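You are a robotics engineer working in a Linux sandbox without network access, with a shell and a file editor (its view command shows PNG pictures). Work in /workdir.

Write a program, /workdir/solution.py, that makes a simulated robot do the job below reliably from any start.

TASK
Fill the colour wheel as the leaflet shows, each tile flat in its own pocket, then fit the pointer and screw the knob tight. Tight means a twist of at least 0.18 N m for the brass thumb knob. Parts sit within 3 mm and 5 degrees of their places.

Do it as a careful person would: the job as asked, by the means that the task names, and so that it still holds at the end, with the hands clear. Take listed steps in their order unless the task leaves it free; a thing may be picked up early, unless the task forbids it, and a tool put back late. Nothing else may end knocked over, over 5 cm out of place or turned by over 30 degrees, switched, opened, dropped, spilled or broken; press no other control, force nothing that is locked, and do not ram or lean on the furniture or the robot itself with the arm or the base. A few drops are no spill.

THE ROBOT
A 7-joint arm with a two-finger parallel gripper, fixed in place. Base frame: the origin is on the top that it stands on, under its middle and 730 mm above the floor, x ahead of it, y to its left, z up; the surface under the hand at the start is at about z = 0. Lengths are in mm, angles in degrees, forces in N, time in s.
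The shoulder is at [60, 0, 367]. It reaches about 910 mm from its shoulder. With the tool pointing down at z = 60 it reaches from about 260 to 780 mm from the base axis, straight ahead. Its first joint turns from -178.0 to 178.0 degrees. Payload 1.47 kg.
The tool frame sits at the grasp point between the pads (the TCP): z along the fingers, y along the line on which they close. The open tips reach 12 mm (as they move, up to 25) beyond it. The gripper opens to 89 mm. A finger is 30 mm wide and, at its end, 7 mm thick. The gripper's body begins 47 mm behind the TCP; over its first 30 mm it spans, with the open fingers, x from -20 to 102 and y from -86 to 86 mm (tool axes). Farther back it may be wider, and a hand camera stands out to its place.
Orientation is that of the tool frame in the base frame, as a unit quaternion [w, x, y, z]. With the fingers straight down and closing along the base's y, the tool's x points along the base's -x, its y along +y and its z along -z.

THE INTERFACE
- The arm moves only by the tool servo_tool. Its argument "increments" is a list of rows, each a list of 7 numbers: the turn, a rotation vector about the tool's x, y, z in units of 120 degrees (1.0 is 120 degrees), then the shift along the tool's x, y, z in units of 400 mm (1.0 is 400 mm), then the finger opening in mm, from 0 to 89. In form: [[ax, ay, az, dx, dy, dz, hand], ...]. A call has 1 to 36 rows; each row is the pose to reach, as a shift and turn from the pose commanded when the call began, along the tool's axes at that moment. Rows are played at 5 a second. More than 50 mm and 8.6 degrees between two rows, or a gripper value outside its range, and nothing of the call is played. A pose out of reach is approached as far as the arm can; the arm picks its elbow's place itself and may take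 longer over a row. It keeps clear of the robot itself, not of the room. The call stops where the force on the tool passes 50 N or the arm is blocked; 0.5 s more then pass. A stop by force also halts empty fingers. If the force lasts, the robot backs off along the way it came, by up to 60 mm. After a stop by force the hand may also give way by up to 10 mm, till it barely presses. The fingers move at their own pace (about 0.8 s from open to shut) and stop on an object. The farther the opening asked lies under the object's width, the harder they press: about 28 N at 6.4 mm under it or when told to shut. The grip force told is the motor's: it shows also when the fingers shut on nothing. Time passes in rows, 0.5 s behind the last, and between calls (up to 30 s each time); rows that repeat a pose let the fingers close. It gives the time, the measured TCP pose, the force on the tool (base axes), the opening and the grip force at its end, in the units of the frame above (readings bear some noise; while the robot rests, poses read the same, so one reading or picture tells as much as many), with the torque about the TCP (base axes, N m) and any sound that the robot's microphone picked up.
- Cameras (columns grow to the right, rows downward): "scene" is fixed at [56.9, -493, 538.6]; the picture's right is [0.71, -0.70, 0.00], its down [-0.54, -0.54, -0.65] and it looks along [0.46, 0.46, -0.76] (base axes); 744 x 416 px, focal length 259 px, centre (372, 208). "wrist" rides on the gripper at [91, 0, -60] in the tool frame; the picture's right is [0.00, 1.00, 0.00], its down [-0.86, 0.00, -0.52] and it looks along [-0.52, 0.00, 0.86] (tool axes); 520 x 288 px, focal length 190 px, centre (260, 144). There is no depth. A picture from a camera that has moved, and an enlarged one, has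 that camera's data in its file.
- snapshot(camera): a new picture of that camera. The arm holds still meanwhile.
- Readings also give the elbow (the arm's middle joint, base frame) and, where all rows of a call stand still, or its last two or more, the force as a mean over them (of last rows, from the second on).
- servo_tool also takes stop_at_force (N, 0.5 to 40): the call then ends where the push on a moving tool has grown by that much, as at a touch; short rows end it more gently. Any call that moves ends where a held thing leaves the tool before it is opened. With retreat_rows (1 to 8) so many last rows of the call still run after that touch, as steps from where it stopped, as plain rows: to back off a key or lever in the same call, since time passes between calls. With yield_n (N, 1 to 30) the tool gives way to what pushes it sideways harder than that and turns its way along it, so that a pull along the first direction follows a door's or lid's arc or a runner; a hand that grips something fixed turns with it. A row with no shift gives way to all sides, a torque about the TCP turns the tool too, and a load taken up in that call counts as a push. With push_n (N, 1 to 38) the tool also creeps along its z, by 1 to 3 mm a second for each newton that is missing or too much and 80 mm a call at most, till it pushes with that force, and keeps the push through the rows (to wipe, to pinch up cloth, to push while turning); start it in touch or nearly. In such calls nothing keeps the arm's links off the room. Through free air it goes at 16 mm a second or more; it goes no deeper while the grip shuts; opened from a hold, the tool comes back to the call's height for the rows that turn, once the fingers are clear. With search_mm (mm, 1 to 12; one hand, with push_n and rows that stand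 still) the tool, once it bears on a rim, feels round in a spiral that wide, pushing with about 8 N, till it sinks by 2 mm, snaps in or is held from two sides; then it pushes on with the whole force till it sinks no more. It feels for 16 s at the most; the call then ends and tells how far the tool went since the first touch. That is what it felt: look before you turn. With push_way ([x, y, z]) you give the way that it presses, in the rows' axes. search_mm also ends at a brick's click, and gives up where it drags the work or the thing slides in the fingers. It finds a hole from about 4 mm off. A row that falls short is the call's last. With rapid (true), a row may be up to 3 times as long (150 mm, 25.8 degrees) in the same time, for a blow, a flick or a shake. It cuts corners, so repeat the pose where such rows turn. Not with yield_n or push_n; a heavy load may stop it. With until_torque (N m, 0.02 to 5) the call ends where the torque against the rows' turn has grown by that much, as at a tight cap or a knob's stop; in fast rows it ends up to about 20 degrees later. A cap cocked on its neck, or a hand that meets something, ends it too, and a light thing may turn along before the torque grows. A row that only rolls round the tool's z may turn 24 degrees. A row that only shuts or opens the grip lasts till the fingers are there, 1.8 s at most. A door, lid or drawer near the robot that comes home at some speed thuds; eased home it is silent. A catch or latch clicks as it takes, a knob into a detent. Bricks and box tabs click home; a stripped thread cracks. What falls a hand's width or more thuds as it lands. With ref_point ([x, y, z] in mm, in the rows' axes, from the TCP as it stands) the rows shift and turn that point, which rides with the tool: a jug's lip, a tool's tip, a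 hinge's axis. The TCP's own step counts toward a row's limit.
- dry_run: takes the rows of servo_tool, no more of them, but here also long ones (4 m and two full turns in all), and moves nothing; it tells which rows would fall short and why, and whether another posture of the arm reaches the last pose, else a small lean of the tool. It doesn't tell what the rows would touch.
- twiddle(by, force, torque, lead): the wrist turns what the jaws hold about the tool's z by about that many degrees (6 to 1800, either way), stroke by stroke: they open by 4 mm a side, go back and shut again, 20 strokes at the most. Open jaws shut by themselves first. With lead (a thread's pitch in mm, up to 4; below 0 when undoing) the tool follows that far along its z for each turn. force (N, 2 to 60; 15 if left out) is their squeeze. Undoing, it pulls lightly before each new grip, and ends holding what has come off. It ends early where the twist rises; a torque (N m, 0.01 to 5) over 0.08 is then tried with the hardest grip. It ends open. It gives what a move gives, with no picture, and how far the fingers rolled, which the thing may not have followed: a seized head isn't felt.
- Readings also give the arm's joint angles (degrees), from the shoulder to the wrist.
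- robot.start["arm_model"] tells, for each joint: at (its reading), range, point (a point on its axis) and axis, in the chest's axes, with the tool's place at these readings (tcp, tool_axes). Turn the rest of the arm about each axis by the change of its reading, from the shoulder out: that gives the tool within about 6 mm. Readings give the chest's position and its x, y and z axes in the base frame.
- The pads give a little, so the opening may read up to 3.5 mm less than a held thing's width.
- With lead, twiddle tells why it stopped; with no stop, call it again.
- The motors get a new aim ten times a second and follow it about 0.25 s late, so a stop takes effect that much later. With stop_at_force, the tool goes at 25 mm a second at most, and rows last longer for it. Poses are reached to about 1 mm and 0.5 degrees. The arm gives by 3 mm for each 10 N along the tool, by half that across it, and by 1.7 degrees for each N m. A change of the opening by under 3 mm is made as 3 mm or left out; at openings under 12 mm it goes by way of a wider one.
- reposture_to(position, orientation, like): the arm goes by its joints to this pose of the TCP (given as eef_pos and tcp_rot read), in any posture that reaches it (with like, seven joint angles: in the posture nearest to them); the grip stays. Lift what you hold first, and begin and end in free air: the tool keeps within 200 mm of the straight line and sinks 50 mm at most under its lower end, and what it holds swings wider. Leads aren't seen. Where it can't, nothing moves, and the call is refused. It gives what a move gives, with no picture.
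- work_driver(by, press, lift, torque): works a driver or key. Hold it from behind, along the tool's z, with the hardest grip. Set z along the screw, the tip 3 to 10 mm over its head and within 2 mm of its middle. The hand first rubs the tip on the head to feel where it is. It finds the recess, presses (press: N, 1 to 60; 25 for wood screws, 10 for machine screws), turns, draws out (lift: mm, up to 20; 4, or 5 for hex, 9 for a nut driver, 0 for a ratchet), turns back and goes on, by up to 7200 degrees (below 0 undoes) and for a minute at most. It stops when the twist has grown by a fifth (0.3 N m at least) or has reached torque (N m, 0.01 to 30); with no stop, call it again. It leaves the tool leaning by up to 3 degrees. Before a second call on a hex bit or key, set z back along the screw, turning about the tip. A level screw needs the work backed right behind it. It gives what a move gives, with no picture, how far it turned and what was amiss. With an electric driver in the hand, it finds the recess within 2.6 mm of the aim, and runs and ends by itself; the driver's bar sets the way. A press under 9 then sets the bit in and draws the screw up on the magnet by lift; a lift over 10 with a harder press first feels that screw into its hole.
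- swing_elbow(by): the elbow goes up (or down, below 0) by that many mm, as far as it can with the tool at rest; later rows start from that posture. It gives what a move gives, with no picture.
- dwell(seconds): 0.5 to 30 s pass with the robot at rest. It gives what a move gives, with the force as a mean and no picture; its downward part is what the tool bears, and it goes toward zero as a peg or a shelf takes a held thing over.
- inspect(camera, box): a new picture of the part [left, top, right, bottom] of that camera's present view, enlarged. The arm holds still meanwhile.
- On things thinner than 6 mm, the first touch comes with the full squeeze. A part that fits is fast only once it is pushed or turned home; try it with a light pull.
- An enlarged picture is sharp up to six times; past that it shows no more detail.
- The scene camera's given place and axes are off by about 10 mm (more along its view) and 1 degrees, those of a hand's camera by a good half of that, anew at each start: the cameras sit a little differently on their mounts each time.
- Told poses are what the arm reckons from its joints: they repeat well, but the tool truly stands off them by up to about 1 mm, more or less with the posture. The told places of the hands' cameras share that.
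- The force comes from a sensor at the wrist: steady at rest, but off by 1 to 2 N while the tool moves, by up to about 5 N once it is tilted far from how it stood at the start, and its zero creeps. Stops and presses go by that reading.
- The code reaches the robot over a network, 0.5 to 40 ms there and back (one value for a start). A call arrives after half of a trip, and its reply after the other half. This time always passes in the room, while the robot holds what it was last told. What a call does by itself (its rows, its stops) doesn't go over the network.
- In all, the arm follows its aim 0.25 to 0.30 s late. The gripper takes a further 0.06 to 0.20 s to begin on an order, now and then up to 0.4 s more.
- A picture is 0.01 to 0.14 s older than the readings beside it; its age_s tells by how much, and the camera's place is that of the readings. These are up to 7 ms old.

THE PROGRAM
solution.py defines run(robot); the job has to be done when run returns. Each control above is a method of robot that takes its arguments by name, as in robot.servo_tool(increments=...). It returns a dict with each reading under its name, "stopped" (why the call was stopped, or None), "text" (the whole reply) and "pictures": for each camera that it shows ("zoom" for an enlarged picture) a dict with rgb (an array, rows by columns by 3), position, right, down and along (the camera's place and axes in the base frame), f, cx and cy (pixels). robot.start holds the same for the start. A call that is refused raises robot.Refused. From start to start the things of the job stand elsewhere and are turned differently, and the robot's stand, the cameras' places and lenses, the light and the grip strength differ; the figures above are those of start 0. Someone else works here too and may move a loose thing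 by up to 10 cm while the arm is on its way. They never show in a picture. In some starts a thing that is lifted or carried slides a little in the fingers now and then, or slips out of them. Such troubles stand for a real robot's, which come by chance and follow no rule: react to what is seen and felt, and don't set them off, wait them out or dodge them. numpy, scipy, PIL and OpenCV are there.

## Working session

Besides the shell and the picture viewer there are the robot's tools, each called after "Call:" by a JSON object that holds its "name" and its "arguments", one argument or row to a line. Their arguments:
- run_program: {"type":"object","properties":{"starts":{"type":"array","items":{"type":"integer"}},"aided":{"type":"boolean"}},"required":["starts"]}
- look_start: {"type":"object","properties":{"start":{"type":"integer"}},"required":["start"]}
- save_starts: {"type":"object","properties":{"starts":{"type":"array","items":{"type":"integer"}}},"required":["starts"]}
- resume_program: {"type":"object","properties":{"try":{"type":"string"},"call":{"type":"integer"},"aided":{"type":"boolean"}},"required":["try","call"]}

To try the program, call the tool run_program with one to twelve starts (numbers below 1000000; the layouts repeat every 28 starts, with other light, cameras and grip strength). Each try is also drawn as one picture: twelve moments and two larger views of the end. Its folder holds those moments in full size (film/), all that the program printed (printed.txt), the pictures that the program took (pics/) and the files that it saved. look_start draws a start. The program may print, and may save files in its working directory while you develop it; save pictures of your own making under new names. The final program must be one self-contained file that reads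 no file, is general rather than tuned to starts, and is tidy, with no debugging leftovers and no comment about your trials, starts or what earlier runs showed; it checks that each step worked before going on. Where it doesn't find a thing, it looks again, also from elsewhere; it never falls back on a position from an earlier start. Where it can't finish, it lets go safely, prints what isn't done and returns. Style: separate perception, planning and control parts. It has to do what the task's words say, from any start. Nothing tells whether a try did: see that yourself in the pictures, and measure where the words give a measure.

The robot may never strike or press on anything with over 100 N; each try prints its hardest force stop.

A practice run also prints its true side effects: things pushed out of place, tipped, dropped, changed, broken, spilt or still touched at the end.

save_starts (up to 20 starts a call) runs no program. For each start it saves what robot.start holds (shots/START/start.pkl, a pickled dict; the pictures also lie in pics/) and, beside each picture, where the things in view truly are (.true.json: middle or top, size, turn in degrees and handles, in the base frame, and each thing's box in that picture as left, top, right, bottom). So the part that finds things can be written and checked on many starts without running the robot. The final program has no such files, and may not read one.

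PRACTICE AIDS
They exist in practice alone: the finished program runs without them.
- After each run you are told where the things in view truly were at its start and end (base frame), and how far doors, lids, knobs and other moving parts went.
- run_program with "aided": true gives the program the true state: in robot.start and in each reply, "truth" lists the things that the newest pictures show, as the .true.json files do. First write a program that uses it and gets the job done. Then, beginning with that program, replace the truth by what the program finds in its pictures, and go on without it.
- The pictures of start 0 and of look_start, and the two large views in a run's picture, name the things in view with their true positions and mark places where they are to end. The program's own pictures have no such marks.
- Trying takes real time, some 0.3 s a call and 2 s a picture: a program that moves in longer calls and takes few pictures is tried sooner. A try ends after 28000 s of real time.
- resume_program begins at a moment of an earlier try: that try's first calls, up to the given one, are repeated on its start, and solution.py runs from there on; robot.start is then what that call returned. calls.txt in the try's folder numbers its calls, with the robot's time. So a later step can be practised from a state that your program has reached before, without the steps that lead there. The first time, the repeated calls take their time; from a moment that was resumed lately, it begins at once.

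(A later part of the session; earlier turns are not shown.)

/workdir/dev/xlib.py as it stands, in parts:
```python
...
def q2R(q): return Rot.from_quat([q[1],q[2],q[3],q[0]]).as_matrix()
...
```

View /workdir/dev/a.png

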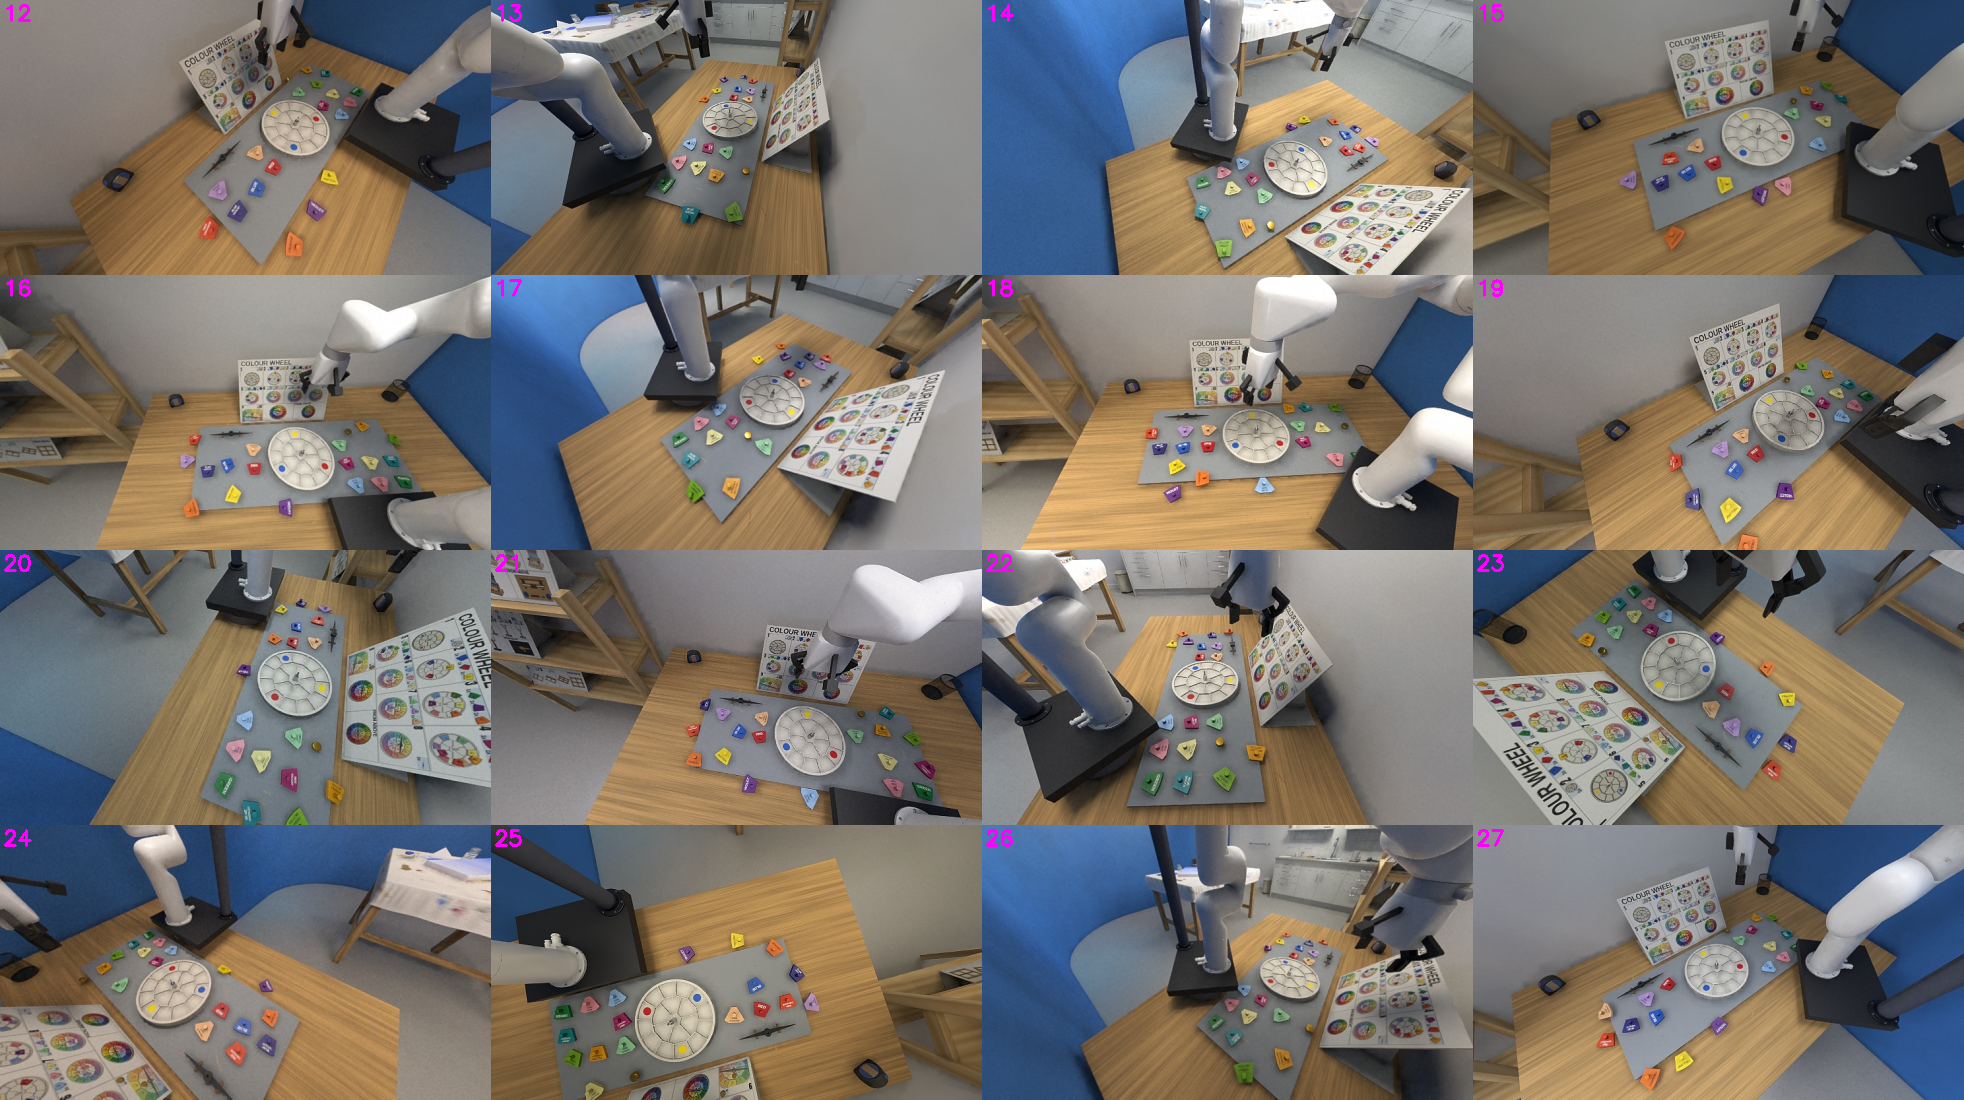

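View /workdir/dev/b.png

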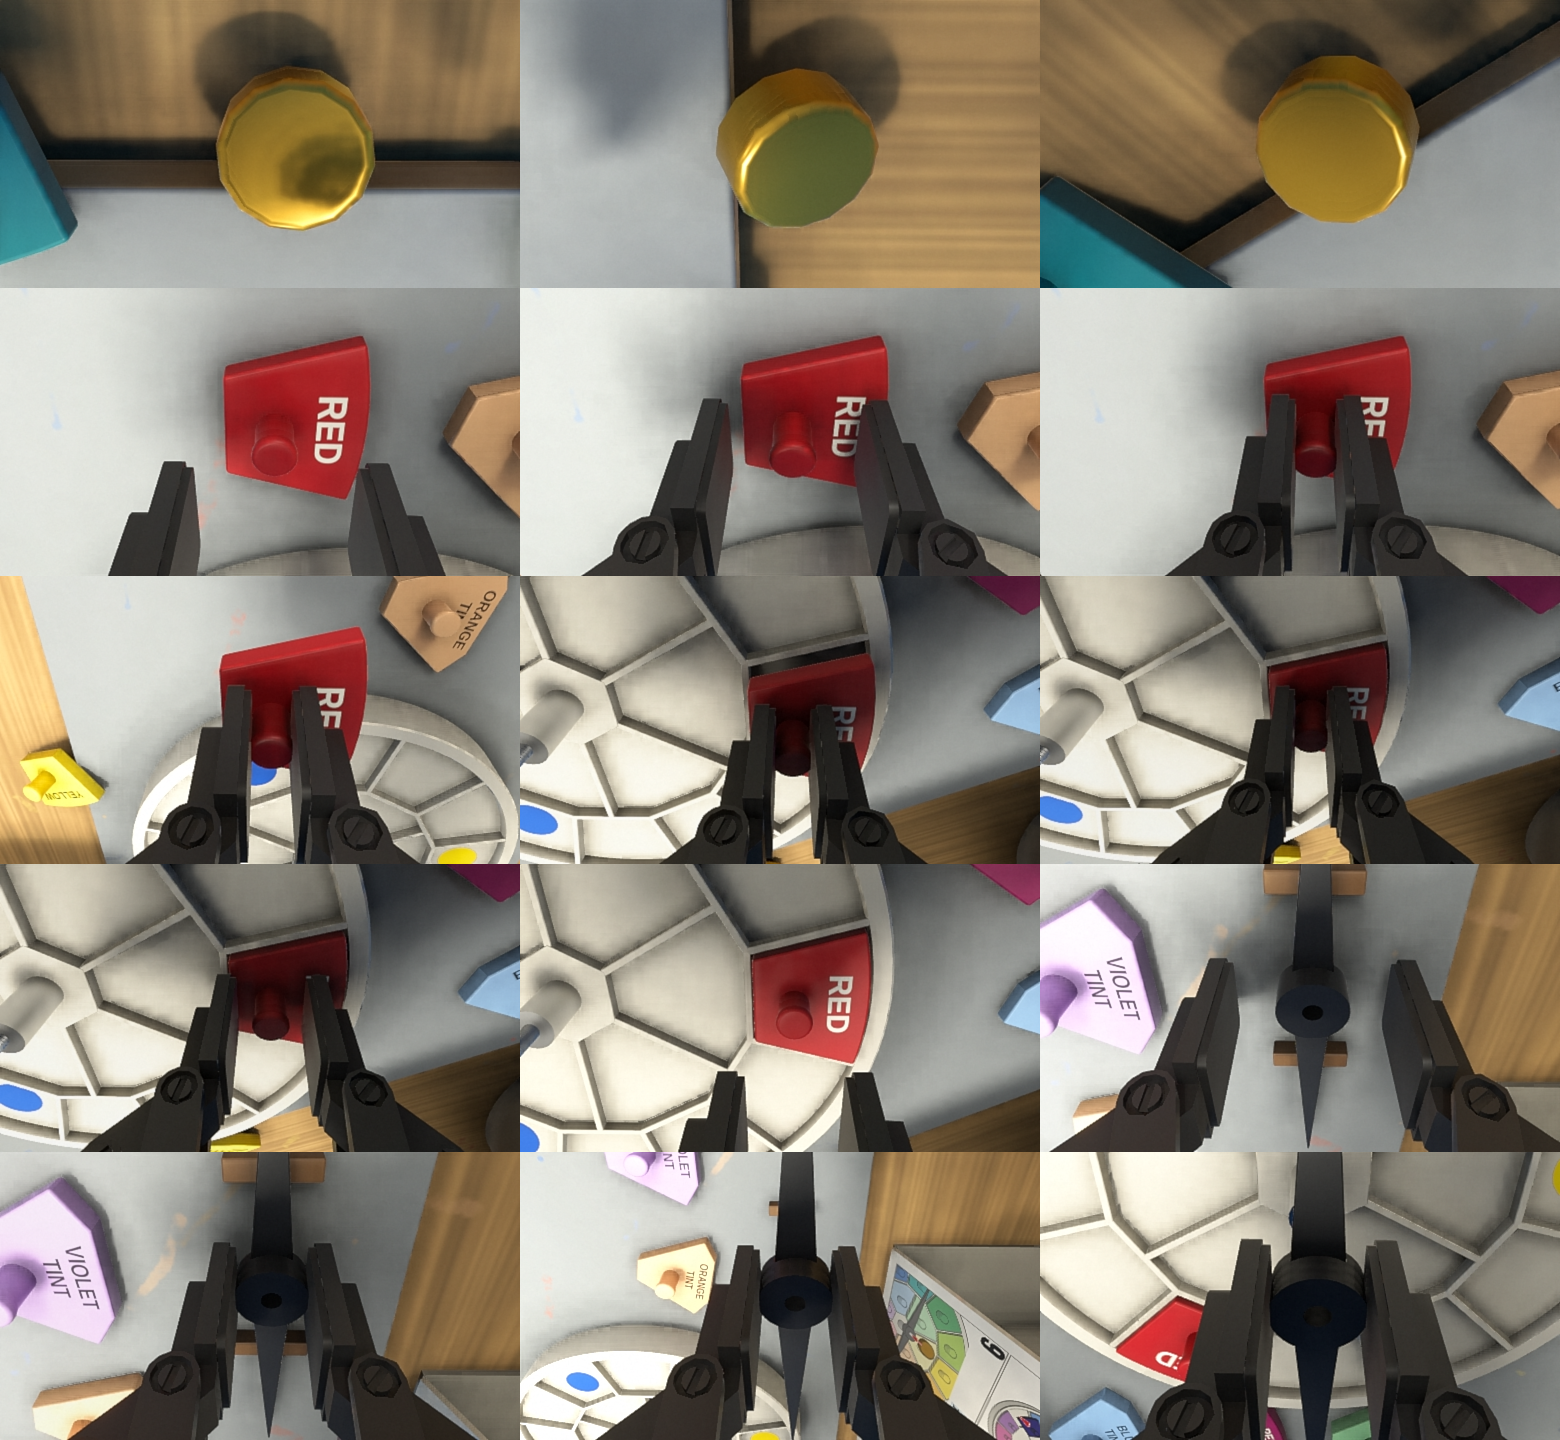

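```bash
cd /workdir; df -h . | tail -1; ls runs/009_start3/pics | head -5; cat runs/009_start3/pics/$(ls runs/009_start3/pics | grep json | sed -n 3p); head -3 runs/009_start3/calls.txt | cut -c1-200; python - <<'E'
import pickle,numpy as np,json,sys
sys.path.insert(0,'dev');from xlib import q2R
for s in range(28):
    st=pickle.load(open(f'shots/{s}/start.pkl','rb'))
    T=json.load(open(f'shots/{s}/pics/000_scene.true.json'))['things'][0]
    R=q2R(st['tcp_rot']);A=np.array(st['arm_model']['tool_axes'])
    print(s,np.round(st['eef_pos']).astype(int),'yaw',round(np.degrees(np.arctan2(R[1,0],R[0,0]))),round(R[2,2],2),np.round(st['joint angles']).astype(int),[int(v) for v in T['centre']],T['yaw'],round(abs(A.T-R).max(),3),round(abs(A-R).max(),3),round(st['pictures']['wrist']['f'],1))
print(st['pictures']['wrist'].keys(),st['pictures']['wrist']['position'],st['pictures']['wrist']['right'])
E
```

```text
/dev/vda        252G  1.6G   80G   2% /
000_scene.json
000_scene.png
000_wrist.json
000_wrist.png
004_zoom.json
{"position": [359.7, -204.1, 155.2], "right": [-1.0, -0.0044, 0.0004], "down": [-0.0035, 0.8539, 0.5205], "along": [-0.0026, 0.5205, -0.8539], "f": 722.5, "cx": 261.9, "cy": 544.4, "age_s": 0.025}1 4.8 s reposture_to
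2 5.9 s servo_tool
3 5.9 s inspect
0 [ 377 -310  339] yaw 180 -1.0 [-49  -5   5 121   0  65 135] [420, -59, 51] 136.0 0.001 0.001 190.4
1 [ 443 -136  333] yaw 180 -1.0 [-106  -49   67  125   45   82  123] [310, 55, 51] -90.0 0.001 0.007 190.4
2 [477  34 349] yaw 180 -1.0 [  86  -36  -67  123  -34   76 -147] [400, -39, 51] -135.0 0.001 0.001 190.4
3 [452  97 351] yaw 180 -1.0 [  95  -42  -65  124  -38   80 -134] [310, 255, 51] -90.0 0.0 0.0 190.4
4 [263 326 352] yaw -180 -1.0 [  52  -17    6  131    2   67 -124] [356, 237, 51] 89.0 0.001 0.003 190.4
5 [453  93 276] yaw -180 -1.0 [  92  -33  -72  133  -35   63 -139] [315, 271, 51] -90.0 0.001 0.001 190.4
6 [ 30 474 323] yaw 180 -1.0 [ 88   1   6 116   0  63 -86] [310, 255, 51] -90.0 0.0 0.0 190.4
7 [ 450 -111  292] yaw -180 -1.0 [-104  -51   72  130   50   78  125] [400, -39, 51] -135.0 0.001 0.007 190.4
8 [399 166 312] yaw 180 -1.0 [  68  -22  -39  136  -15   62 -141] [358, -78, 51] -135.0 0.0 0.0 190.4
9 [460 -56 302] yaw -180 -1.0 [  81   60 -110  128   54   86  129] [470, 32, 51] -135.0 0.001 0.001 190.4
10 [192 343 262] yaw -180 -1.0 [  62  -15    6  144    2   51 -113] [310, 255, 51] -90.0 0.001 0.001 190.4
11 [171 490 285] yaw 180 -1.0 [  72    8    6  114   -1   58 -102] [310, 155, 51] -90.0 0.001 0.001 190.4
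12 [477 239 260] yaw -180 -1.0 [   8    7   23  121   -4   53 -148] [310, 255, 51] -90.0 0.001 0.001 190.4
13 [387  59 354] yaw 180 -1.0 [  73  -47  -48  137  -33   81 -138] [470, 32, 51] -135.0 0.001 0.001 190.4
14 [424 324 325] yaw 180 -1.0 [  36    4    6  113    0   63 -138] [404, -41, 51] -135.0 0.001 0.001 190.4
15 [ 395 -268  275] yaw 180 -1.0 [-41  -4   2 131   0  54 141] [435, -4, 51] -135.0 0.0 0.0 190.4
16 [477 209 256] yaw 180 -1.0 [  10    4   17  124   -2   52 -152] [310, 255, 51] -90.0 0.001 0.001 190.4
17 [454 280 318] yaw 180 -1.0 [  22    3   14  115   -1   62 -144] [364, -83, 51] -135.0 0.001 0.001 190.4
18 [454  92 311] yaw 180 -1.0 [  93  -38  -68  129  -38   71 -136] [470, 32, 51] -135.0 0.001 0.001 190.4
19 [164 323 320] yaw 180 -1.0 [  66  -25    6  142    3   63 -110] [310, 255, 51] -90.0 0.001 0.001 190.4
20 [462 -23 294] yaw -180 -1.0 [  85   61 -109  129   56   86  132] [310, -345, 51] -90.0 0.001 0.001 190.4
21 [406 329 297] yaw 180 -1.0 [  37    3    7  118    0   59 -136] [305, 259, 51] -90.0 0.0 0.0 190.4
22 [ 390 -250  350] yaw 180 -1.0 [-38 -12   1 125   0  66 143] [400, -39, 51] -135.0 0.0 0.0 190.4
23 [192 398 344] yaw 180 -1.0 [  65  -10    6  125    1   65 -109] [310, 255, 51] -90.0 0.001 0.001 190.4
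24 [449  79 296] yaw 180 -1.0 [  85  -33  -66  133  -33   66 -142] [310, 255, 51] -90.0 0.001 0.003 190.4
25 [456 278 301] yaw 180 -1.0 [  23    4   12  116   -1   59 -144] [310, 255, 51] -90.0 0.001 0.001 190.4
26 [ 475 -242  307] yaw 180 -1.0 [-52   4  22 116  -2  60 151] [400, -39, 51] -135.0 0.0 0.004 190.4
27 [ 412 -163  350] yaw 180 -1.0 [-48 -18  21 130   7  67 149] [470, 32, 51] -135.0 0.0 0.0 190.4
dict_keys(['position', 'right', 'down', 'along', 'f', 'cx', 'cy', 'age_s', 'rgb']) [ 324.8 -162.7  412.8] [-1.3e-03  1.0e+00 -5.0e-04]
```

```bash
cd /workdir; python - <<'E'
import pickle,cv2,numpy as np
L=pickle.load(open('runs/011_start24/log.pkl','rb'))
ims=[cv2.resize(l['pic']['rgb'][...,::-1],(520,288),interpolation=cv2.INTER_AREA) for l in L[:12]]
cv2.imwrite('dev/b.png',np.vstack([np.hstack(ims[i:i+3]) for i in range(0,12,3)]))
print([l['op'] for l in L])
E
```

```text
[88.8, 88.8, 13.6, 13.6, 88.8, 88.8, 29.6, 29.6, 13.6, 13.6, 23.6, 44.4, 0.0]
```

View /workdir/dev/b.png

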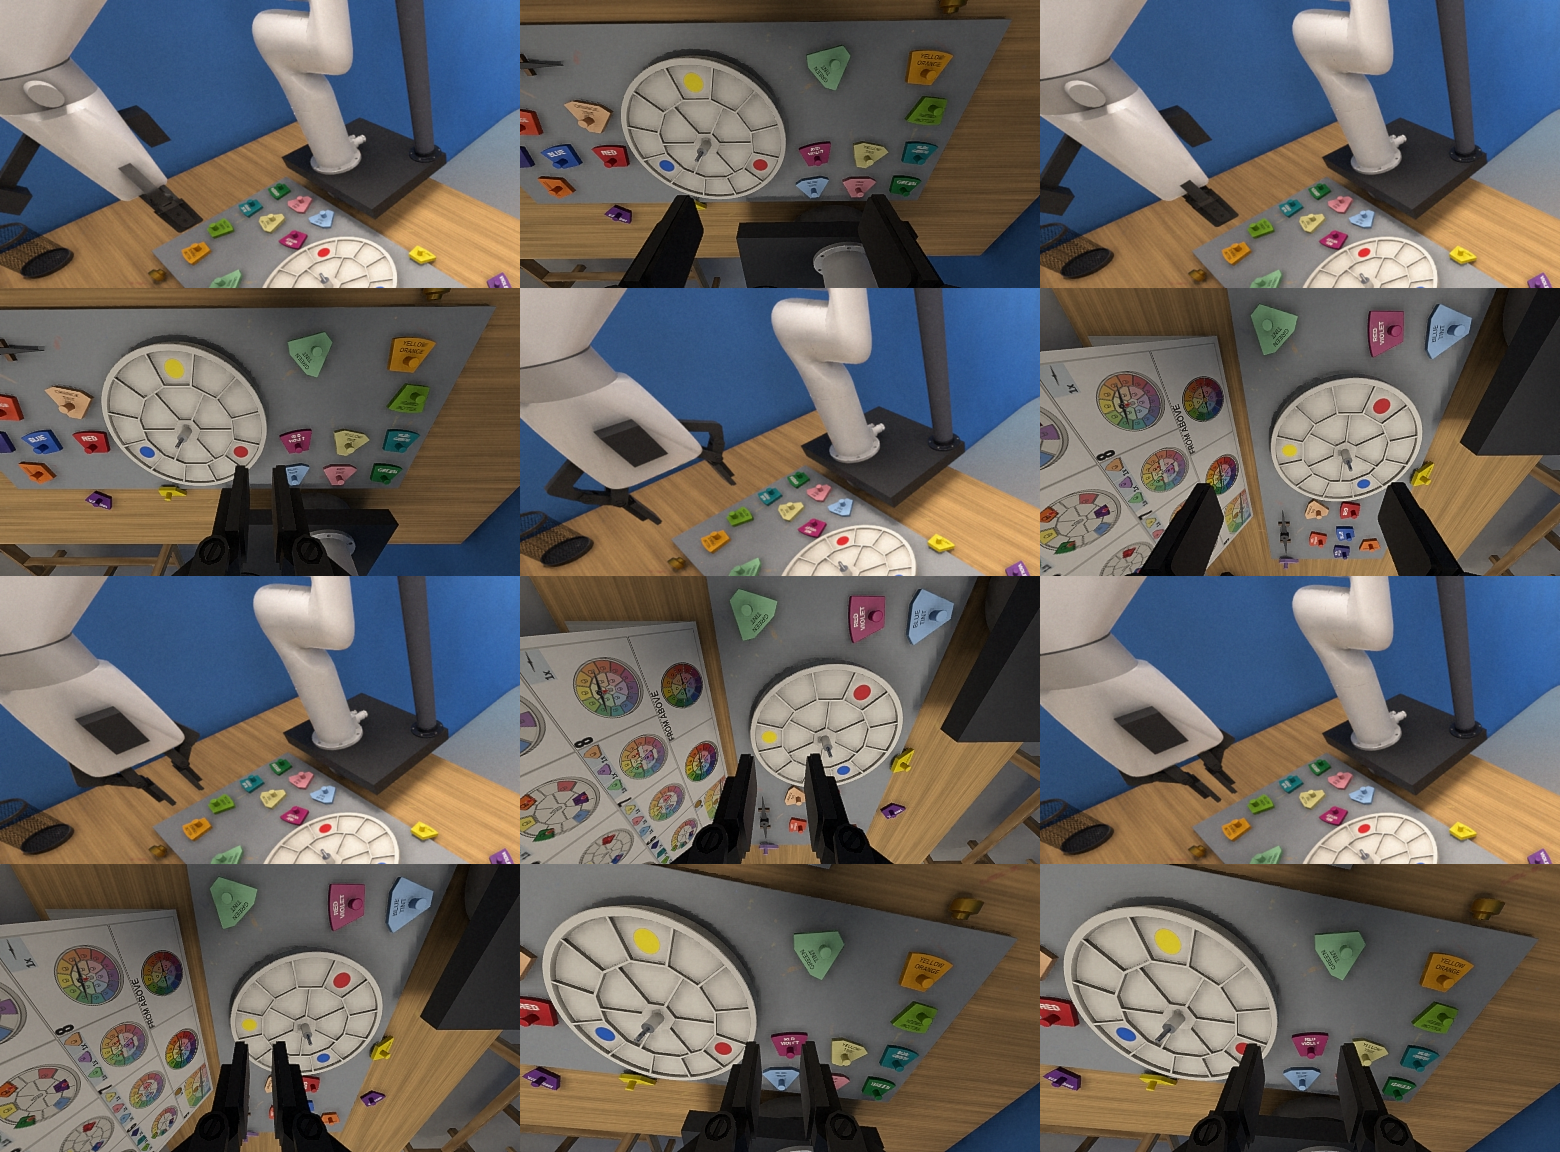

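```bash
mkdir -p /workdir/dev/src && cd /workdir/dev/src && cat > 00_head.py <<'E'
"""Fill the colour wheel as its leaflet shows, fit the pointer and screw the knob tight.

The file has six parts: geometry helpers, the shapes of the kit and of the hand, perception,
planning, control, and the job that ties them together. Lengths are in mm, angles in degrees,
forces in N. A pose is a 4 x 4 matrix, given in the base frame unless its name says otherwise.
"""

import itertools
from dataclasses import dataclass

import cv2
import numpy as np
from scipy.optimize import linear_sum_assignment
from scipy.spatial.transform import Rotation


class Setback(Exception):
    """A step did not work out; the job looks again and repeats it."""


E
cat > 10_geometry.py <<'E'
# ======================================================================================
# Geometry
# ======================================================================================

UP = np.array([0.0, 0.0, 1.0])
inv = np.linalg.inv
norm = np.linalg.norm


def pose(rotation=np.eye(3), position=(0, 0, 0)):
    matrix = np.eye(4)
    matrix[:3, :3], matrix[:3, 3] = rotation, position
    return matrix


def shift(x=0.0, y=0.0, z=0.0):
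    return pose(position=(x, y, z))


def turn(x=0.0, y=0.0, z=0.0):
    """The rotation by the rotation vector (x, y, z)."""
    return pose(cv2.Rodrigues(np.radians([x, y, z]))[0])


def nudge(step):
    """The pose made of a shift, step[:3], and a rotation vector, step[3:]."""
    return shift(*step[:3]) @ turn(*step[3:6])


def difference(start, end):
    """The step for which start @ nudge(step) is end."""
    relative = inv(start) @ end
    return np.r_[relative[:3, 3], Rotation.from_matrix(relative[:3, :3]).as_rotvec(degrees=True)]


def apart(first, second):
    """The distance and the angle between two poses."""
    step = difference(first, second)
    return norm(step[:3]), norm(step[3:])


def apply(matrix, points):
    return np.asarray(points) @ matrix[:3, :3].T + matrix[:3, 3]


def unit(vectors):
    return vectors / np.maximum(norm(vectors, axis=-1, keepdims=True), 1e-9)


def wrap(angle):
    return (angle + 180.0) % 360.0 - 180.0


def bearing(vector):
    return np.degrees(np.arctan2(vector[1], vector[0]))


def angle_between(first, second):
    return np.degrees(np.arccos(np.clip(np.sum(unit(first) * unit(second), axis=-1), -1, 1)))


def tilt_of(matrix):
    return angle_between(matrix[:3, 2], UP)


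def ring(radius, z=0.0, count=24, first=0.0, last=None):
    """Points on a circle round the z axis, or on its arc from the bearing first to last."""
    end = first + 360.0 if last is None else last
    angles = np.radians(np.linspace(first, end, count, endpoint=last is not None))
    return np.c_[radius * np.cos(angles), radius * np.sin(angles), np.full(count, float(z))]


def box_corners(xs, ys, zs):
    return np.array(list(itertools.product(xs, ys, zs)), float)


def sample_edges(starts, ends, spacing):
    """Evenly spaced points on straight edges, and the direction of the edge at each."""
    lengths = norm(ends - starts, axis=1)
    reached = np.cumsum(lengths)
    places = np.arange(spacing / 2, reached[-1], spacing)
    index = np.searchsorted(reached, places)
    directions = unit(ends - starts)[index]
    return ends[index] - directions * (reached[index] - places)[:, None], directions


def sample_outline(corners, spacing):
    return sample_edges(corners, np.roll(corners, -1, axis=0), spacing)


def solve(residuals, start, spread, tolerance, rounds=6):
    """Robust Gauss-Newton fit of parameters that are expected within spread of zero."""
    values, spread = np.array(start, float), np.asarray(spread, float)
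    for _ in range(rounds):
        errors = residuals(values)
        slopes = np.array([(residuals(values + 0.01 * axis) - errors) / 0.01
                           for axis in np.eye(len(values))])
        weights = 1 / (tolerance ** 2 + errors ** 2) / max(1.0, len(errors) / 40)
        step = np.linalg.solve((slopes * weights) @ slopes.T + np.diag(spread ** -2),
                               -(slopes * weights) @ errors - values / spread ** 2)
        values += step
        if np.abs(step).max() < 0.01:
            break
    return values


E
cat > 20_kit.py <<'E'
# ======================================================================================
# Shapes of the kit and of the hand
# ======================================================================================

MAT_TOP = 12.0
MAT_SIZE = (850.0, 350.0)

# The wheel's frame lies under its middle, with x towards the yellow dot.
WHEEL_RADIUS, RIM_INSIDE = 135.0, 127.0
POCKET_FLOOR, WALL_TOP, HALF_WALL = 22.0, 28.0, 1.2
RING_APOTHEM, HUB_APOTHEM, DOT_CIRCLE = 76.6, 19.6, 101.0
PILLAR_RADIUS, PILLAR_TOP, STUD_RADIUS, STUD_TOP = 8.0, 53.0, 3.0, 77.0

# A tile's frame lies under its peg, with x pointing away from the wheel's middle.
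TILE_PLAY, TILE_THICKNESS, PEG_RADIUS, PEG_TOP = 1.0, 8.0, 7.0, 25.0
HUE_PEG_CIRCLE, TINT_PEG_CIRCLE = 95.5, 45.0

# The hues run clockwise from the yellow dot; each tint lies inside its hue.
HUES = ("yellow", "yellow orange", "orange", "red orange", "red", "red violet",
        "violet", "blue violet", "blue", "blue green", "green", "yellow green")
LEAFLET_ORDER = ("blue", "red", "yellow", "green", "violet", "orange",
                 "red violet", "red orange", "yellow orange",
                 "yellow green", "blue green", "blue violet",
                 "blue tint", "red tint", "yellow tint", "green tint", "violet tint", "orange tint")


def is_tint(name):
    return name.endswith(" tint")


def pocket_turn(name):
    return turn(z=-30.0 * HUES.index(name.removesuffix(" tint")))


def pocket_outline(name, inset=0.0):
    """The corners of a pocket that lies on the wheel's x axis, anticlockwise, drawn in by inset."""
    gap = HALF_WALL + inset

    def on_wall(x, wall_bearing):
        angle = np.radians(wall_bearing)
        return x, x * np.tan(angle) - gap / np.cos(angle), 0.0

    if is_tint(name):
        outer = RING_APOTHEM - gap
        half = np.array([(outer, outer * np.tan(np.radians(15)), 0.0),
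                         apply(turn(z=30), (outer, -gap, 0.0)), on_wall(HUB_APOTHEM + inset, 30)])
    else:
        outer = RIM_INSIDE - inset
        span = 15 - np.degrees(np.arcsin(gap / outer))
        half = np.vstack([ring(outer, 0, 3, span / 5, span), on_wall(RING_APOTHEM + gap, 15)])
    return np.vstack([half[::-1] * (1, -1, 1), half])


def finger_tip(opening):
    """How far the finger tips reach beyond the TCP; they swing on 55 mm links."""
    return 25.0 - 0.88 * (55.0 - np.sqrt(55.0 ** 2 - (opening / 2 - 7.0) ** 2))


def finger_boxes(opening):
    """Boxes in the tool frame that enclose what the hand camera sees of the fingers."""
    inner, tip = opening / 2, finger_tip(opening)
    parts = (((-16, 16), (inner - 1.0, inner + 8.5), (tip - 16, tip + 1.5)),
             ((-16, 16), (inner - 1.0, inner + 14.5), (tip - 50, tip - 12)),
             ((-20, 20), (inner + 2.0, inner + 24.0), (tip - 60, tip - 33)),
             ((-20, 20), (inner + 2.0, inner + 45.0), (tip - 70, tip - 50)))
    return [box_corners(*part) * (1, side, 1) for part in parts for side in (-1, 1)]


def hand_spheres(opening):
    """Spheres (x, y, z, radius) in the tool frame that stand for the hand and its camera."""
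    inner, tip = opening / 2, finger_tip(opening)
    half = [(x, inner + 3.5, tip - 3.5, 3.5) for x in (-12, 0, 12)]
    half += [(x, inner + 7, tip - back, 8) for x in (-8, 8) for back in (20, 33)]
    half += [(0, inner + 14, tip - 45, 19), (0, inner + 28, tip - 68, 20),
             (0, 25, -75, 32), (0, 22, -115, 40), (90, 12, -62, 18)]
    middle = [(55, 0, -66, 22), (-35, 0, -108, 30), (0, 0, -160, 50)]
    return np.vstack([half, np.array(half) * (1, -1, 1, 1), middle])


E
cat > 30_perception.py <<'E'
# ======================================================================================
# Perception: pictures and edges
# ======================================================================================

def camera_pose(picture):
    axes = np.array([picture["right"], picture["down"], picture["along"]], float).T
    return pose(Rotation.from_matrix(axes).as_matrix(), picture["position"])


def fill_hull(mask, pixels, value):
    corners = np.round(np.clip(pixels, -4000, 4000) * 16).astype(np.int32)
    cv2.fillConvexPoly(mask, cv2.convexHull(corners), value, shift=4)


class View:
    """A picture, the pose of its camera and the mask of what the fingers leave free."""

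    def __init__(self, picture, camera, tool=None, opening=None):
        self.rgb = picture["rgb"].astype(np.float32)
        self.camera, self.tool = camera, tool
        self.focal = picture["f"]
        self.centre = np.array([picture["cx"], picture["cy"]]) - 0.5
        self.free = np.zeros(self.rgb.shape[:2], np.uint8)
        self.free[2:-2, 2:-2] = 1
        if tool is not None:
            for corners in finger_boxes(opening):
                fill_hull(self.free, self.project(apply(tool, corners)), 0)

    @property
    def eye(self):
        return self.camera[:3, 3]

    def project(self, points):
        local = (points - self.eye) @ self.camera[:3, :3]
        return self.centre + self.focal * local[..., :2] / np.maximum(local[..., 2:], 1.0)

    def pixel_size(self, points):
        """The width of a pixel in mm at the distance of each point."""
        return np.maximum((points - self.eye) @ self.camera[:3, 2], 1.0) / self.focal

    def back_project(self, pixels, height):
        """Where the rays through these pixels meet a level plane."""
        slopes = (np.asarray(pixels) - self.centre) / self.focal
        rays = np.concatenate([slopes, np.ones_like(slopes[..., :1])], -1) @ self.camera[:3, :3].T
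        return self.eye + rays * (height - self.eye[2]) / np.minimum(rays[..., 2:], -1e-3)

    def read(self, image, pixels):
        """The values of an image of this view at an array of pixels, rows by columns by 2."""
        pixels = np.clip(pixels, -9, 9999).astype(np.float32)
        return cv2.remap(image, pixels, None, cv2.INTER_LINEAR)

    def shows(self, pixels):
        return self.read(self.free, pixels) > 0


def level_grid(centre, half_width, step, height):
    """A square grid of points at one height; rows follow x and columns follow y."""
    offsets = np.arange(-half_width, half_width + step / 2, step)
    xs, ys = np.meshgrid(centre[0] + offsets, centre[1] + offsets, indexing="ij")
    return np.dstack([xs, ys, np.full_like(xs, height)])


def chroma(rgb):
    """Two opponent colour values, red-green and yellow-blue, that shade hardly changes."""
    opponent = rgb @ np.array([[0.707, -0.707, 0.0], [0.408, 0.408, -0.816]], np.float32).T
    return opponent / (rgb.max(axis=-1, keepdims=True) + 8)


def brightness(view):
    """The logarithm of the weakest colour channel: high on white things only."""
    return np.log(view.rgb.min(axis=2) + 30)


@dataclass
class Edges:
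    """Model points, each with the place in a view where its edge was seen."""
    view: View
    points: np.ndarray
    pixels: np.ndarray
    normals: np.ndarray
    sought: int

    def errors(self, placed):
        """By how many mm the model, placed at this pose, misses the edges."""
        points = apply(placed, self.points)
        misses = np.sum((self.view.project(points) - self.pixels) * self.normals, axis=1)
        return misses * self.view.pixel_size(points)


def find_edges(view, image, samples, placed, reach, least_step):
    """Looks within reach across each model edge for a step up of the image towards its left."""
    points, directions = samples
    world = apply(placed, points)
    pixels = view.project(world)
    along = unit(view.project(apply(placed, points + 0.1 * directions)) - pixels)
    normals = np.c_[along[:, 1], -along[:, 0]]
    reaches = np.clip(reach / view.pixel_size(world), 1.5, 40)
    offsets = np.arange(-np.ceil(reaches.max()) - 1.5, np.ceil(reaches.max()) + 1.6, 0.5)
    lines = pixels[:, None] + normals[:, None] * offsets[:, None]
    profiles = sum(view.read(image, lines + side * along[:, None]) for side in (-1.2, 0, 1.2)) / 3
    free = view.shows(lines)
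    steps = np.where(free[:, 4:] & free[:, :-4], profiles[:, 4:] - profiles[:, :-4], np.inf)
    before, step, after = steps[:, :-2], steps[:, 1:-1], steps[:, 2:]
    nearness = 1 - 0.6 * (offsets[3:-3] / reaches[:, None]) ** 2
    peaks = np.isfinite(step) & (step >= before) & (step > after) & (step > least_step)
    scores = np.where(peaks & (nearness > 0.39), step, 0) * nearness
    visible = free[:, len(offsets) // 2]
    rows = np.flatnonzero((scores.max(axis=1) > 0) & visible)
    best = rows, scores[rows].argmax(axis=1)
    fine = 0.25 * (before[best] - after[best]) / (before[best] - 2 * step[best] + after[best])
    seen = pixels[rows] + normals[rows] * (offsets[3:-3][best[1]] + fine)[:, None]
    return Edges(view, points[rows], seen, normals[rows], int(visible.sum()))


def fit_edges(search, place, spread, reaches):
    """Fits parameters so that a model meets its edges, searching ever closer round it.

    place(values) gives the model's pose for each view; search(poses, reach) gives the Edges
    of each view. Returns the values and, for each view, the share of edges that agree.
    """
    values = np.zeros(len(spread))
    for reach in reaches:
        found = search(place(values), reach)

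        def residuals(trial):
            return np.concatenate([edges.errors(at) for edges, at in zip(found, place(trial))])

        values = solve(residuals, values, spread, tolerance=reach / 5)
    shares = [np.sum(np.abs(edges.errors(at)) < reaches[-1] / 2) / max(edges.sought, 20)
              for edges, at in zip(found, place(values))]
    return values, shares


def level_nudge(values):
    return shift(values[0], values[1]) @ turn(z=values[2])


E
cat > 32_wheel.py <<'E'
# ======================================================================================
# Perception: the wheel, the hand camera's mount, the mat and the leaflet
# ======================================================================================

def wheel_edges(eye, filled):
    """Samples on the edges of the white wall tops that can be seen from eye, in the wheel's frame."""
    samples = [sample_outline(ring(WHEEL_RADIUS, WALL_TOP, 120), 4.0)]
    for name in LEAFLET_ORDER:
        corners = apply(pocket_turn(name), pocket_outline(name)[::-1] + (0, 0, WALL_TOP))
        points, directions = sample_outline(corners, 4.0)
        clear = norm(points[:, None] - corners, axis=2).min(axis=1) > 1.5
        if name in filled:
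            clear &= np.sum(np.cross(UP, directions) * unit(eye - points), axis=1) > -0.1
        samples.append((points[clear], directions[clear]))
    return tuple(np.vstack(part) for part in zip(*samples))


def wall_search(views, filled):
    images = [brightness(view) for view in views]

    def search(poses, reach):
        return [find_edges(view, image, wheel_edges(apply(inv(at), view.eye), filled), at, reach, 0.04)
                for view, image, at in zip(views, images, poses)]

    return search


def refine_wheel(view, guess, filled, reaches):
    """The level pose of the wheel near a guess, and the share of its edges that agree."""
    values, (share,) = fit_edges(wall_search([view], filled), lambda step: [guess @ level_nudge(step)],
                                 (20, 20, 10), reaches)
    return guess @ level_nudge(values), share


def find_wheel(view, filled=()):
    """Seeks the wheel anywhere in a view by its white rim and its yellow, red and blue pockets."""
    step = 3.0
    grid = level_grid(view.back_project(view.centre, MAT_TOP), 750, step, MAT_TOP + WALL_TOP)
    pixels = view.project(grid)
    shown = cv2.erode(view.shows(pixels).astype(np.uint8), np.ones((5, 5)))
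    level = cv2.GaussianBlur(view.read(brightness(view), pixels), (0, 0), 1.0)
    offsets = level_grid((0, 0), 150, step, 0)[..., :2]
    rim = np.exp(-((norm(offsets, axis=2) - WHEEL_RADIUS) / 6) ** 2)[..., None] * -unit(offsets)
    votes = sum(cv2.filter2D(np.tanh(slope / 0.03) * shown, -1, rim[..., axis])
                for axis, slope in enumerate(np.gradient(level)))
    peaks = np.flatnonzero(votes == cv2.dilate(votes, np.ones((15, 15))))
    spins = np.arange(0, 360, 2)
    wanted = unit(chroma(np.array([[230, 200, 40], [200, 45, 45], [40, 100, 210]], np.float32)))
    best, best_share = None, 0.35
    for peak in peaks[np.argsort(-votes.flat[peaks])[:4]]:
        x, y, _ = grid.reshape(-1, 3)[peak]
        circles = [ring(DOT_CIRCLE + offset, MAT_TOP + WALL_TOP - 3, len(spins)) + (x, y, 0)
                   for offset in (-8, 0, 8)]
        colours = chroma(view.read(view.rgb, view.project(np.array(circles)))).mean(axis=0)
        likeness = np.clip(3 * colours @ wanted.T - 2 * norm(colours, axis=1)[:, None], 0, 0.4)
        score = sum(np.roll(likeness[:, dot], dot * len(spins) // 3) for dot in range(3))
        score = sum(np.roll(score, offset) * (5 - abs(offset)) for offset in range(-4, 5)) / 25
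        if score.max() > 0.4:
            guess = shift(x, y, MAT_TOP) @ turn(z=spins[score.argmax()])
            wheel, share = refine_wheel(view, guess, filled, (12, 8, 5, 3))
            if share > best_share:
                best, best_share = wheel, share
    return best


def calibrate_mount(views, guesses):
    """Finds how the hand camera truly sits, from views of the wheel taken in different poses.

    Returns the correction to the camera's pose, the wheel's pose and the views' agreement.
    """
    wheel = guesses[-1]
    marks = ring(WHEEL_RADIUS, WALL_TOP, 6)

    def place(values):
        seen_from = inv(nudge(values[:6]))
        return [view.camera @ seen_from @ inv(view.camera) @ wheel @ level_nudge(values[6:])
                for view in views]

    def disagreement(values):
        return np.concatenate([view.project(apply(at, marks)) - view.project(apply(guess, marks))
                               for view, at, guess in zip(views, place(values), guesses)]).ravel()

    spread = (8, 8, 8, 1, 1, 1, 30, 30, 5)
    rough = solve(disagreement, np.zeros(9), spread, tolerance=2.0, rounds=15)
    values, shares = fit_edges(wall_search(views, ()), lambda step: place(rough + step),
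                               spread, (8, 5, 3, 2, 1.5))
    values += rough
    return nudge(values[:6]), wheel @ level_nudge(values[6:]), shares


def woodiness(view):
    """Between 0 on grey things and 1 on the warm colour of the table."""
    colours = chroma(cv2.GaussianBlur(view.rgb, (0, 0), 0.7))
    warm = unit(np.array([0.45, 0.89], np.float32))
    return np.clip((3 * colours @ warm - 2 * norm(colours, axis=2)) / 0.25, 0, 1)


def find_mat(views, wheel):
    """The pose of the mat's top, with x along it and y towards its far side."""
    step, half_width = 10.0, 700
    images = [woodiness(view) for view in views]
    grid = level_grid(wheel[:2, 3], half_width, step, MAT_TOP)
    seen = sum(view.shows(view.project(grid)).astype(np.float32) for view in views)
    wood = sum((view.read(image, view.project(grid)) - 0.3) * view.shows(view.project(grid))
               for view, image in zip(views, images)) / np.maximum(seen, 1)
    size, middle = np.round(np.array(MAT_SIZE[::-1]) / step).astype(int), half_width / step
    best, best_score = None, -np.inf
    for spin in np.arange(0, 180, 3):
        turned = cv2.warpAffine(wood, cv2.getRotationMatrix2D((middle, middle), -spin, 1), wood.shape)
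        inside, around = (cv2.boxFilter(turned, -1, tuple(size + band), normalize=False)
                          for band in (0, 8))
        score = (around - 2 * inside)[int(middle) - 20:int(middle) + 21, int(middle) - 10:int(middle) + 11]
        if score.max() > best_score:
            row, column = np.unravel_index(score.argmax(), score.shape)
            best_score = score.max()
            best = shift(*wheel[:2, 3], MAT_TOP) @ turn(z=spin) @ shift((row - 20) * step, (column - 10) * step)
    if best[:2, 1] @ best[:2, 3] < 0:
        best = best @ turn(z=180)
    border = sample_outline(box_corners((-0.5, 0.5), (-0.5, 0.5), (0,))[[0, 1, 3, 2]] * (*MAT_SIZE, 0), 8.0)
    values, _ = fit_edges(lambda poses, reach: [find_edges(view, image, border, at, reach, 0.15)
                                                for view, image, at in zip(views, images, poses)],
                          lambda trial: [best @ level_nudge(trial)] * len(views), (30, 30, 5), (30, 15, 8))
    return best @ level_nudge(values)


E
cat > ../build.py <<'E'
import glob,sys
# build.py [extra files...]  -> solution.py ; dev/sol.py always holds the plain program
src=''.join(open(f).read() for f in sorted(glob.glob('/workdir/dev/src/*.py'))).rstrip()+'\n'
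open('/workdir/dev/sol.py','w').write(src)
if len(sys.argv)>1:
    extra=[] if sys.argv[1]=='final' else sys.argv[1:]
    open('/workdir/solution.py','w').write(src+''.join('\n\n'+open('/workdir/dev/'+f).read() for f in extra))
print(src.count('\n'),'lines')
E
cd /workdir; python dev/build.py; cat > dev/t1.py <<'E'
import sys,pickle,json,time;sys.path.insert(0,'dev')
from sol import *
ims=[]
for s in range(28):
    st=pickle.load(open(f'shots/{s}/start.pkl','rb'));T=json.load(open(f'shots/{s}/pics/000_scene.true.json'))['things'][0]
    p=st['pictures']['scene'];v=View(p,camera_pose(p));t=time.time();w=find_wheel(v);t1=time.time()-t
    if w is None: print(s,'none');continue
    sh=refine_wheel(v,w,(),(3,))[1]
    m=find_mat([v],w)
    print(s,np.round(w[:2,3]-T['centre'][:2]),round(wrap(bearing(w[:,0])-90-T['yaw']),1),round(sh,2),round(t1,2),'mat',np.round(m[:2,3]),round(bearing(m[:,1]),1),round(time.time()-t,2))
    im=p['rgb'][...,::-1].copy();c=box_corners((-425,425),(-175,175),(0,))[[0,1,3,2]]
    cv2.polylines(im,[v.project(apply(m,c)).astype('i4')],True,(0,0,255));ims.append(cv2.resize(im,None,fx=.5,fy=.5,interpolation=cv2.INTER_AREA))
cv2.imwrite('dev/a.png',np.vstack([np.hstack(ims[i:i+4]) for i in range(0,len(ims)-3,4)]))
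E
python dev/t1.py
```

```text
465 lines
0 [-16.  10.] 0.2 0.42 0.24 mat [369. -45.] -44.1 0.34
1 [ 0. -3.] 0.1 0.54 0.15 mat [309.  65.] 0.6 0.24
2 none
3 [ 8. 22.] 0.6 0.44 0.16 mat [320. 274.] 0.7 0.23
4 [1. 8.] -0.0 0.4 0.23 mat [312. 253.] -0.0 0.34
5 [  4. -12.] -1.5 0.45 0.18 mat [318. 241.] -1.5 0.29
6 [20. -8.] -0.6 0.56 0.25 mat [330. 258.] 0.2 0.36
7 [-4. -1.] -0.6 0.54 0.25 mat [383. -52.] -44.8 0.36
8 [-20. -11.] 0.2 0.4 0.3 mat [330. -94.] -44.5 0.41
9 [-7. -7.] -1.7 0.6 0.26 mat [472.  34.] -46.3 0.36
10 none
11 [-14.   1.] 0.9 0.58 0.27 mat [295. 139.] 0.3 0.38
12 [-11.  -4.] 0.2 0.55 0.33 mat [298. 269.] -0.0 0.44
13 none
14 [-18.   6.] -0.6 0.48 0.24 mat [376. -43.] -45.0 0.33
15 [ 10. -17.] 0.2 0.41 0.2 mat [460.  -3.] -44.4 0.27
16 [-1.  4.] 0.8 0.56 0.15 mat [307. 249.] 0.3 0.25
17 none
18 [3. 5.] -0.4 0.57 0.19 mat [469.  33.] -45.5 0.3
19 [-1.  7.] 0.1 0.43 0.26 mat [310. 259.] -0.0 0.38
20 none
21 [-12.  -3.] 0.3 0.38 0.26 mat [285. 254.] 0.3 0.37
22 [11. -7.] -0.8 0.36 0.27 mat [404. -48.] -45.7 0.37
23 [ 12. -10.] 0.1 0.63 0.2 mat [323. 218.] 0.1 0.27
24 none
25 [5. 9.] -0.1 0.52 0.29 mat [316. 268.] 0.8 0.4
26 [-8.  7.] 0.1 0.45 0.18 mat [384. -39.] -44.9 0.29
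27 [2. 6.] -0.7 0.46 0.19 mat [484.  55.] -45.8 0.29
```

```bash
cd /workdir; python - <<'E'
import re
p='dev/src/30_perception.py';s=open(p).read()
s=s.replace('''        return misses * self.view.pixel_size(points)

''','''        return misses * self.view.pixel_size(points)

    def agreement(self, placed, tolerance):
        """The share of the edges sought that lie where the model has them."""
        limits = np.maximum(tolerance, 0.9 * self.view.pixel_size(apply(placed, self.points)))
        return np.sum(np.abs(self.errors(placed)) < limits) / max(self.sought, 20)

''')
s=s.replace('''    shares = [np.sum(np.abs(edges.errors(at)) < reaches[-1] / 2) / max(edges.sought, 20)
              for edges, at in zip(found, place(values))]
    return values, shares
''','''    return values, [edges.agreement(at, reaches[-1] / 2) for edges, at in zip(found, place(values))]
''')
open(p,'w').write(s)
E
python dev/build.py; sed -i 's/            if share > best_share:/            print("   cand",np.round(wheel[:2,3]),round(float(score.max()),2),round(share,2),round(float(votes.flat[peak])))\n&/' dev/sol.py; python dev/t1.py | grep -E "cand|none" | tr '\n' ';'; python dev/build.py
```

```text
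468 lines
   cand [404. -49.] 0.98 0.58 764;   cand [310.  52.] 1.08 0.64 731;   cand [411. -32.] 1.0 0.46 547;   cand [589. 196.] 0.59 0.14 381;   cand [318. 277.] 1.09 0.61 713;   cand [277. -77.] 0.57 0.14 326;   cand [357. 245.] 1.06 0.5 830;   cand [269. 585.] 0.43 0.11 324;   cand [319. 259.] 1.06 0.6 844;   cand [330. 247.] 1.1 0.7 780;   cand [289. 547.] 0.41 0.12 386;   cand [396. -40.] 1.01 0.69 757;   cand [573. 187.] 0.41 0.17 331;   cand [338. -89.] 0.97 0.56 689;   cand [501. 108.] 0.4 0.21 385;   cand [ 614. -264.] 0.45 0.28 357;   cand [463.  25.] 1.03 0.7 861;   cand [639. 270.] 0.4 0.14 424;   cand [323. 243.] 1.1 0.43 544;   cand [296. 156.] 1.07 0.66 819;   cand [101. 362.] 0.57 0.15 341;   cand [299. 251.] 1.05 0.68 831;   cand [612. 300.] 0.46 0.29 385;   cand [263. 205.] 0.42 0.21 326;   cand [490.  48.] 0.75 0.51 565;   cand [ 277. -131.] 0.5 0.17 388;   cand [386. -35.] 1.03 0.62 749;   cand [ 109. -273.] 0.51 0.14 398;   cand [445. -21.] 1.06 0.51 684;   cand [ 588. -292.] 0.43 0.25 371;   cand [309. 259.] 1.07 0.65 901;   cand [372. -86.] 1.06 0.49 475;   cand [473.  37.] 1.06 0.75 876;   cand [309. 262.] 1.08 0.55 763;   cand [620. 310.] 0.41 0.28 325;   cand [ 312. -338.] 1.04 0.46 452;   cand [285. -50.] 0.52 0.17 357;   cand [293. 256.] 1.09 0.49 676;   cand [596. 145.] 0.44 0.23 347;   cand [411. -46.] 0.98 0.52 704;   cand [574. 142.] 0.44 0.2 426;   cand [322. 245.] 1.09 0.72 751;   cand [300. 256.] 0.92 0.37 471;   cand [315. 264.] 1.1 0.61 671;   cand [281. 496.] 0.44 0.12 325;   cand [282. 536.] 0.42 0.11 319;   cand [392. -32.] 0.93 0.65 838;   cand [472.  38.] 1.09 0.58 791;468 lines
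```

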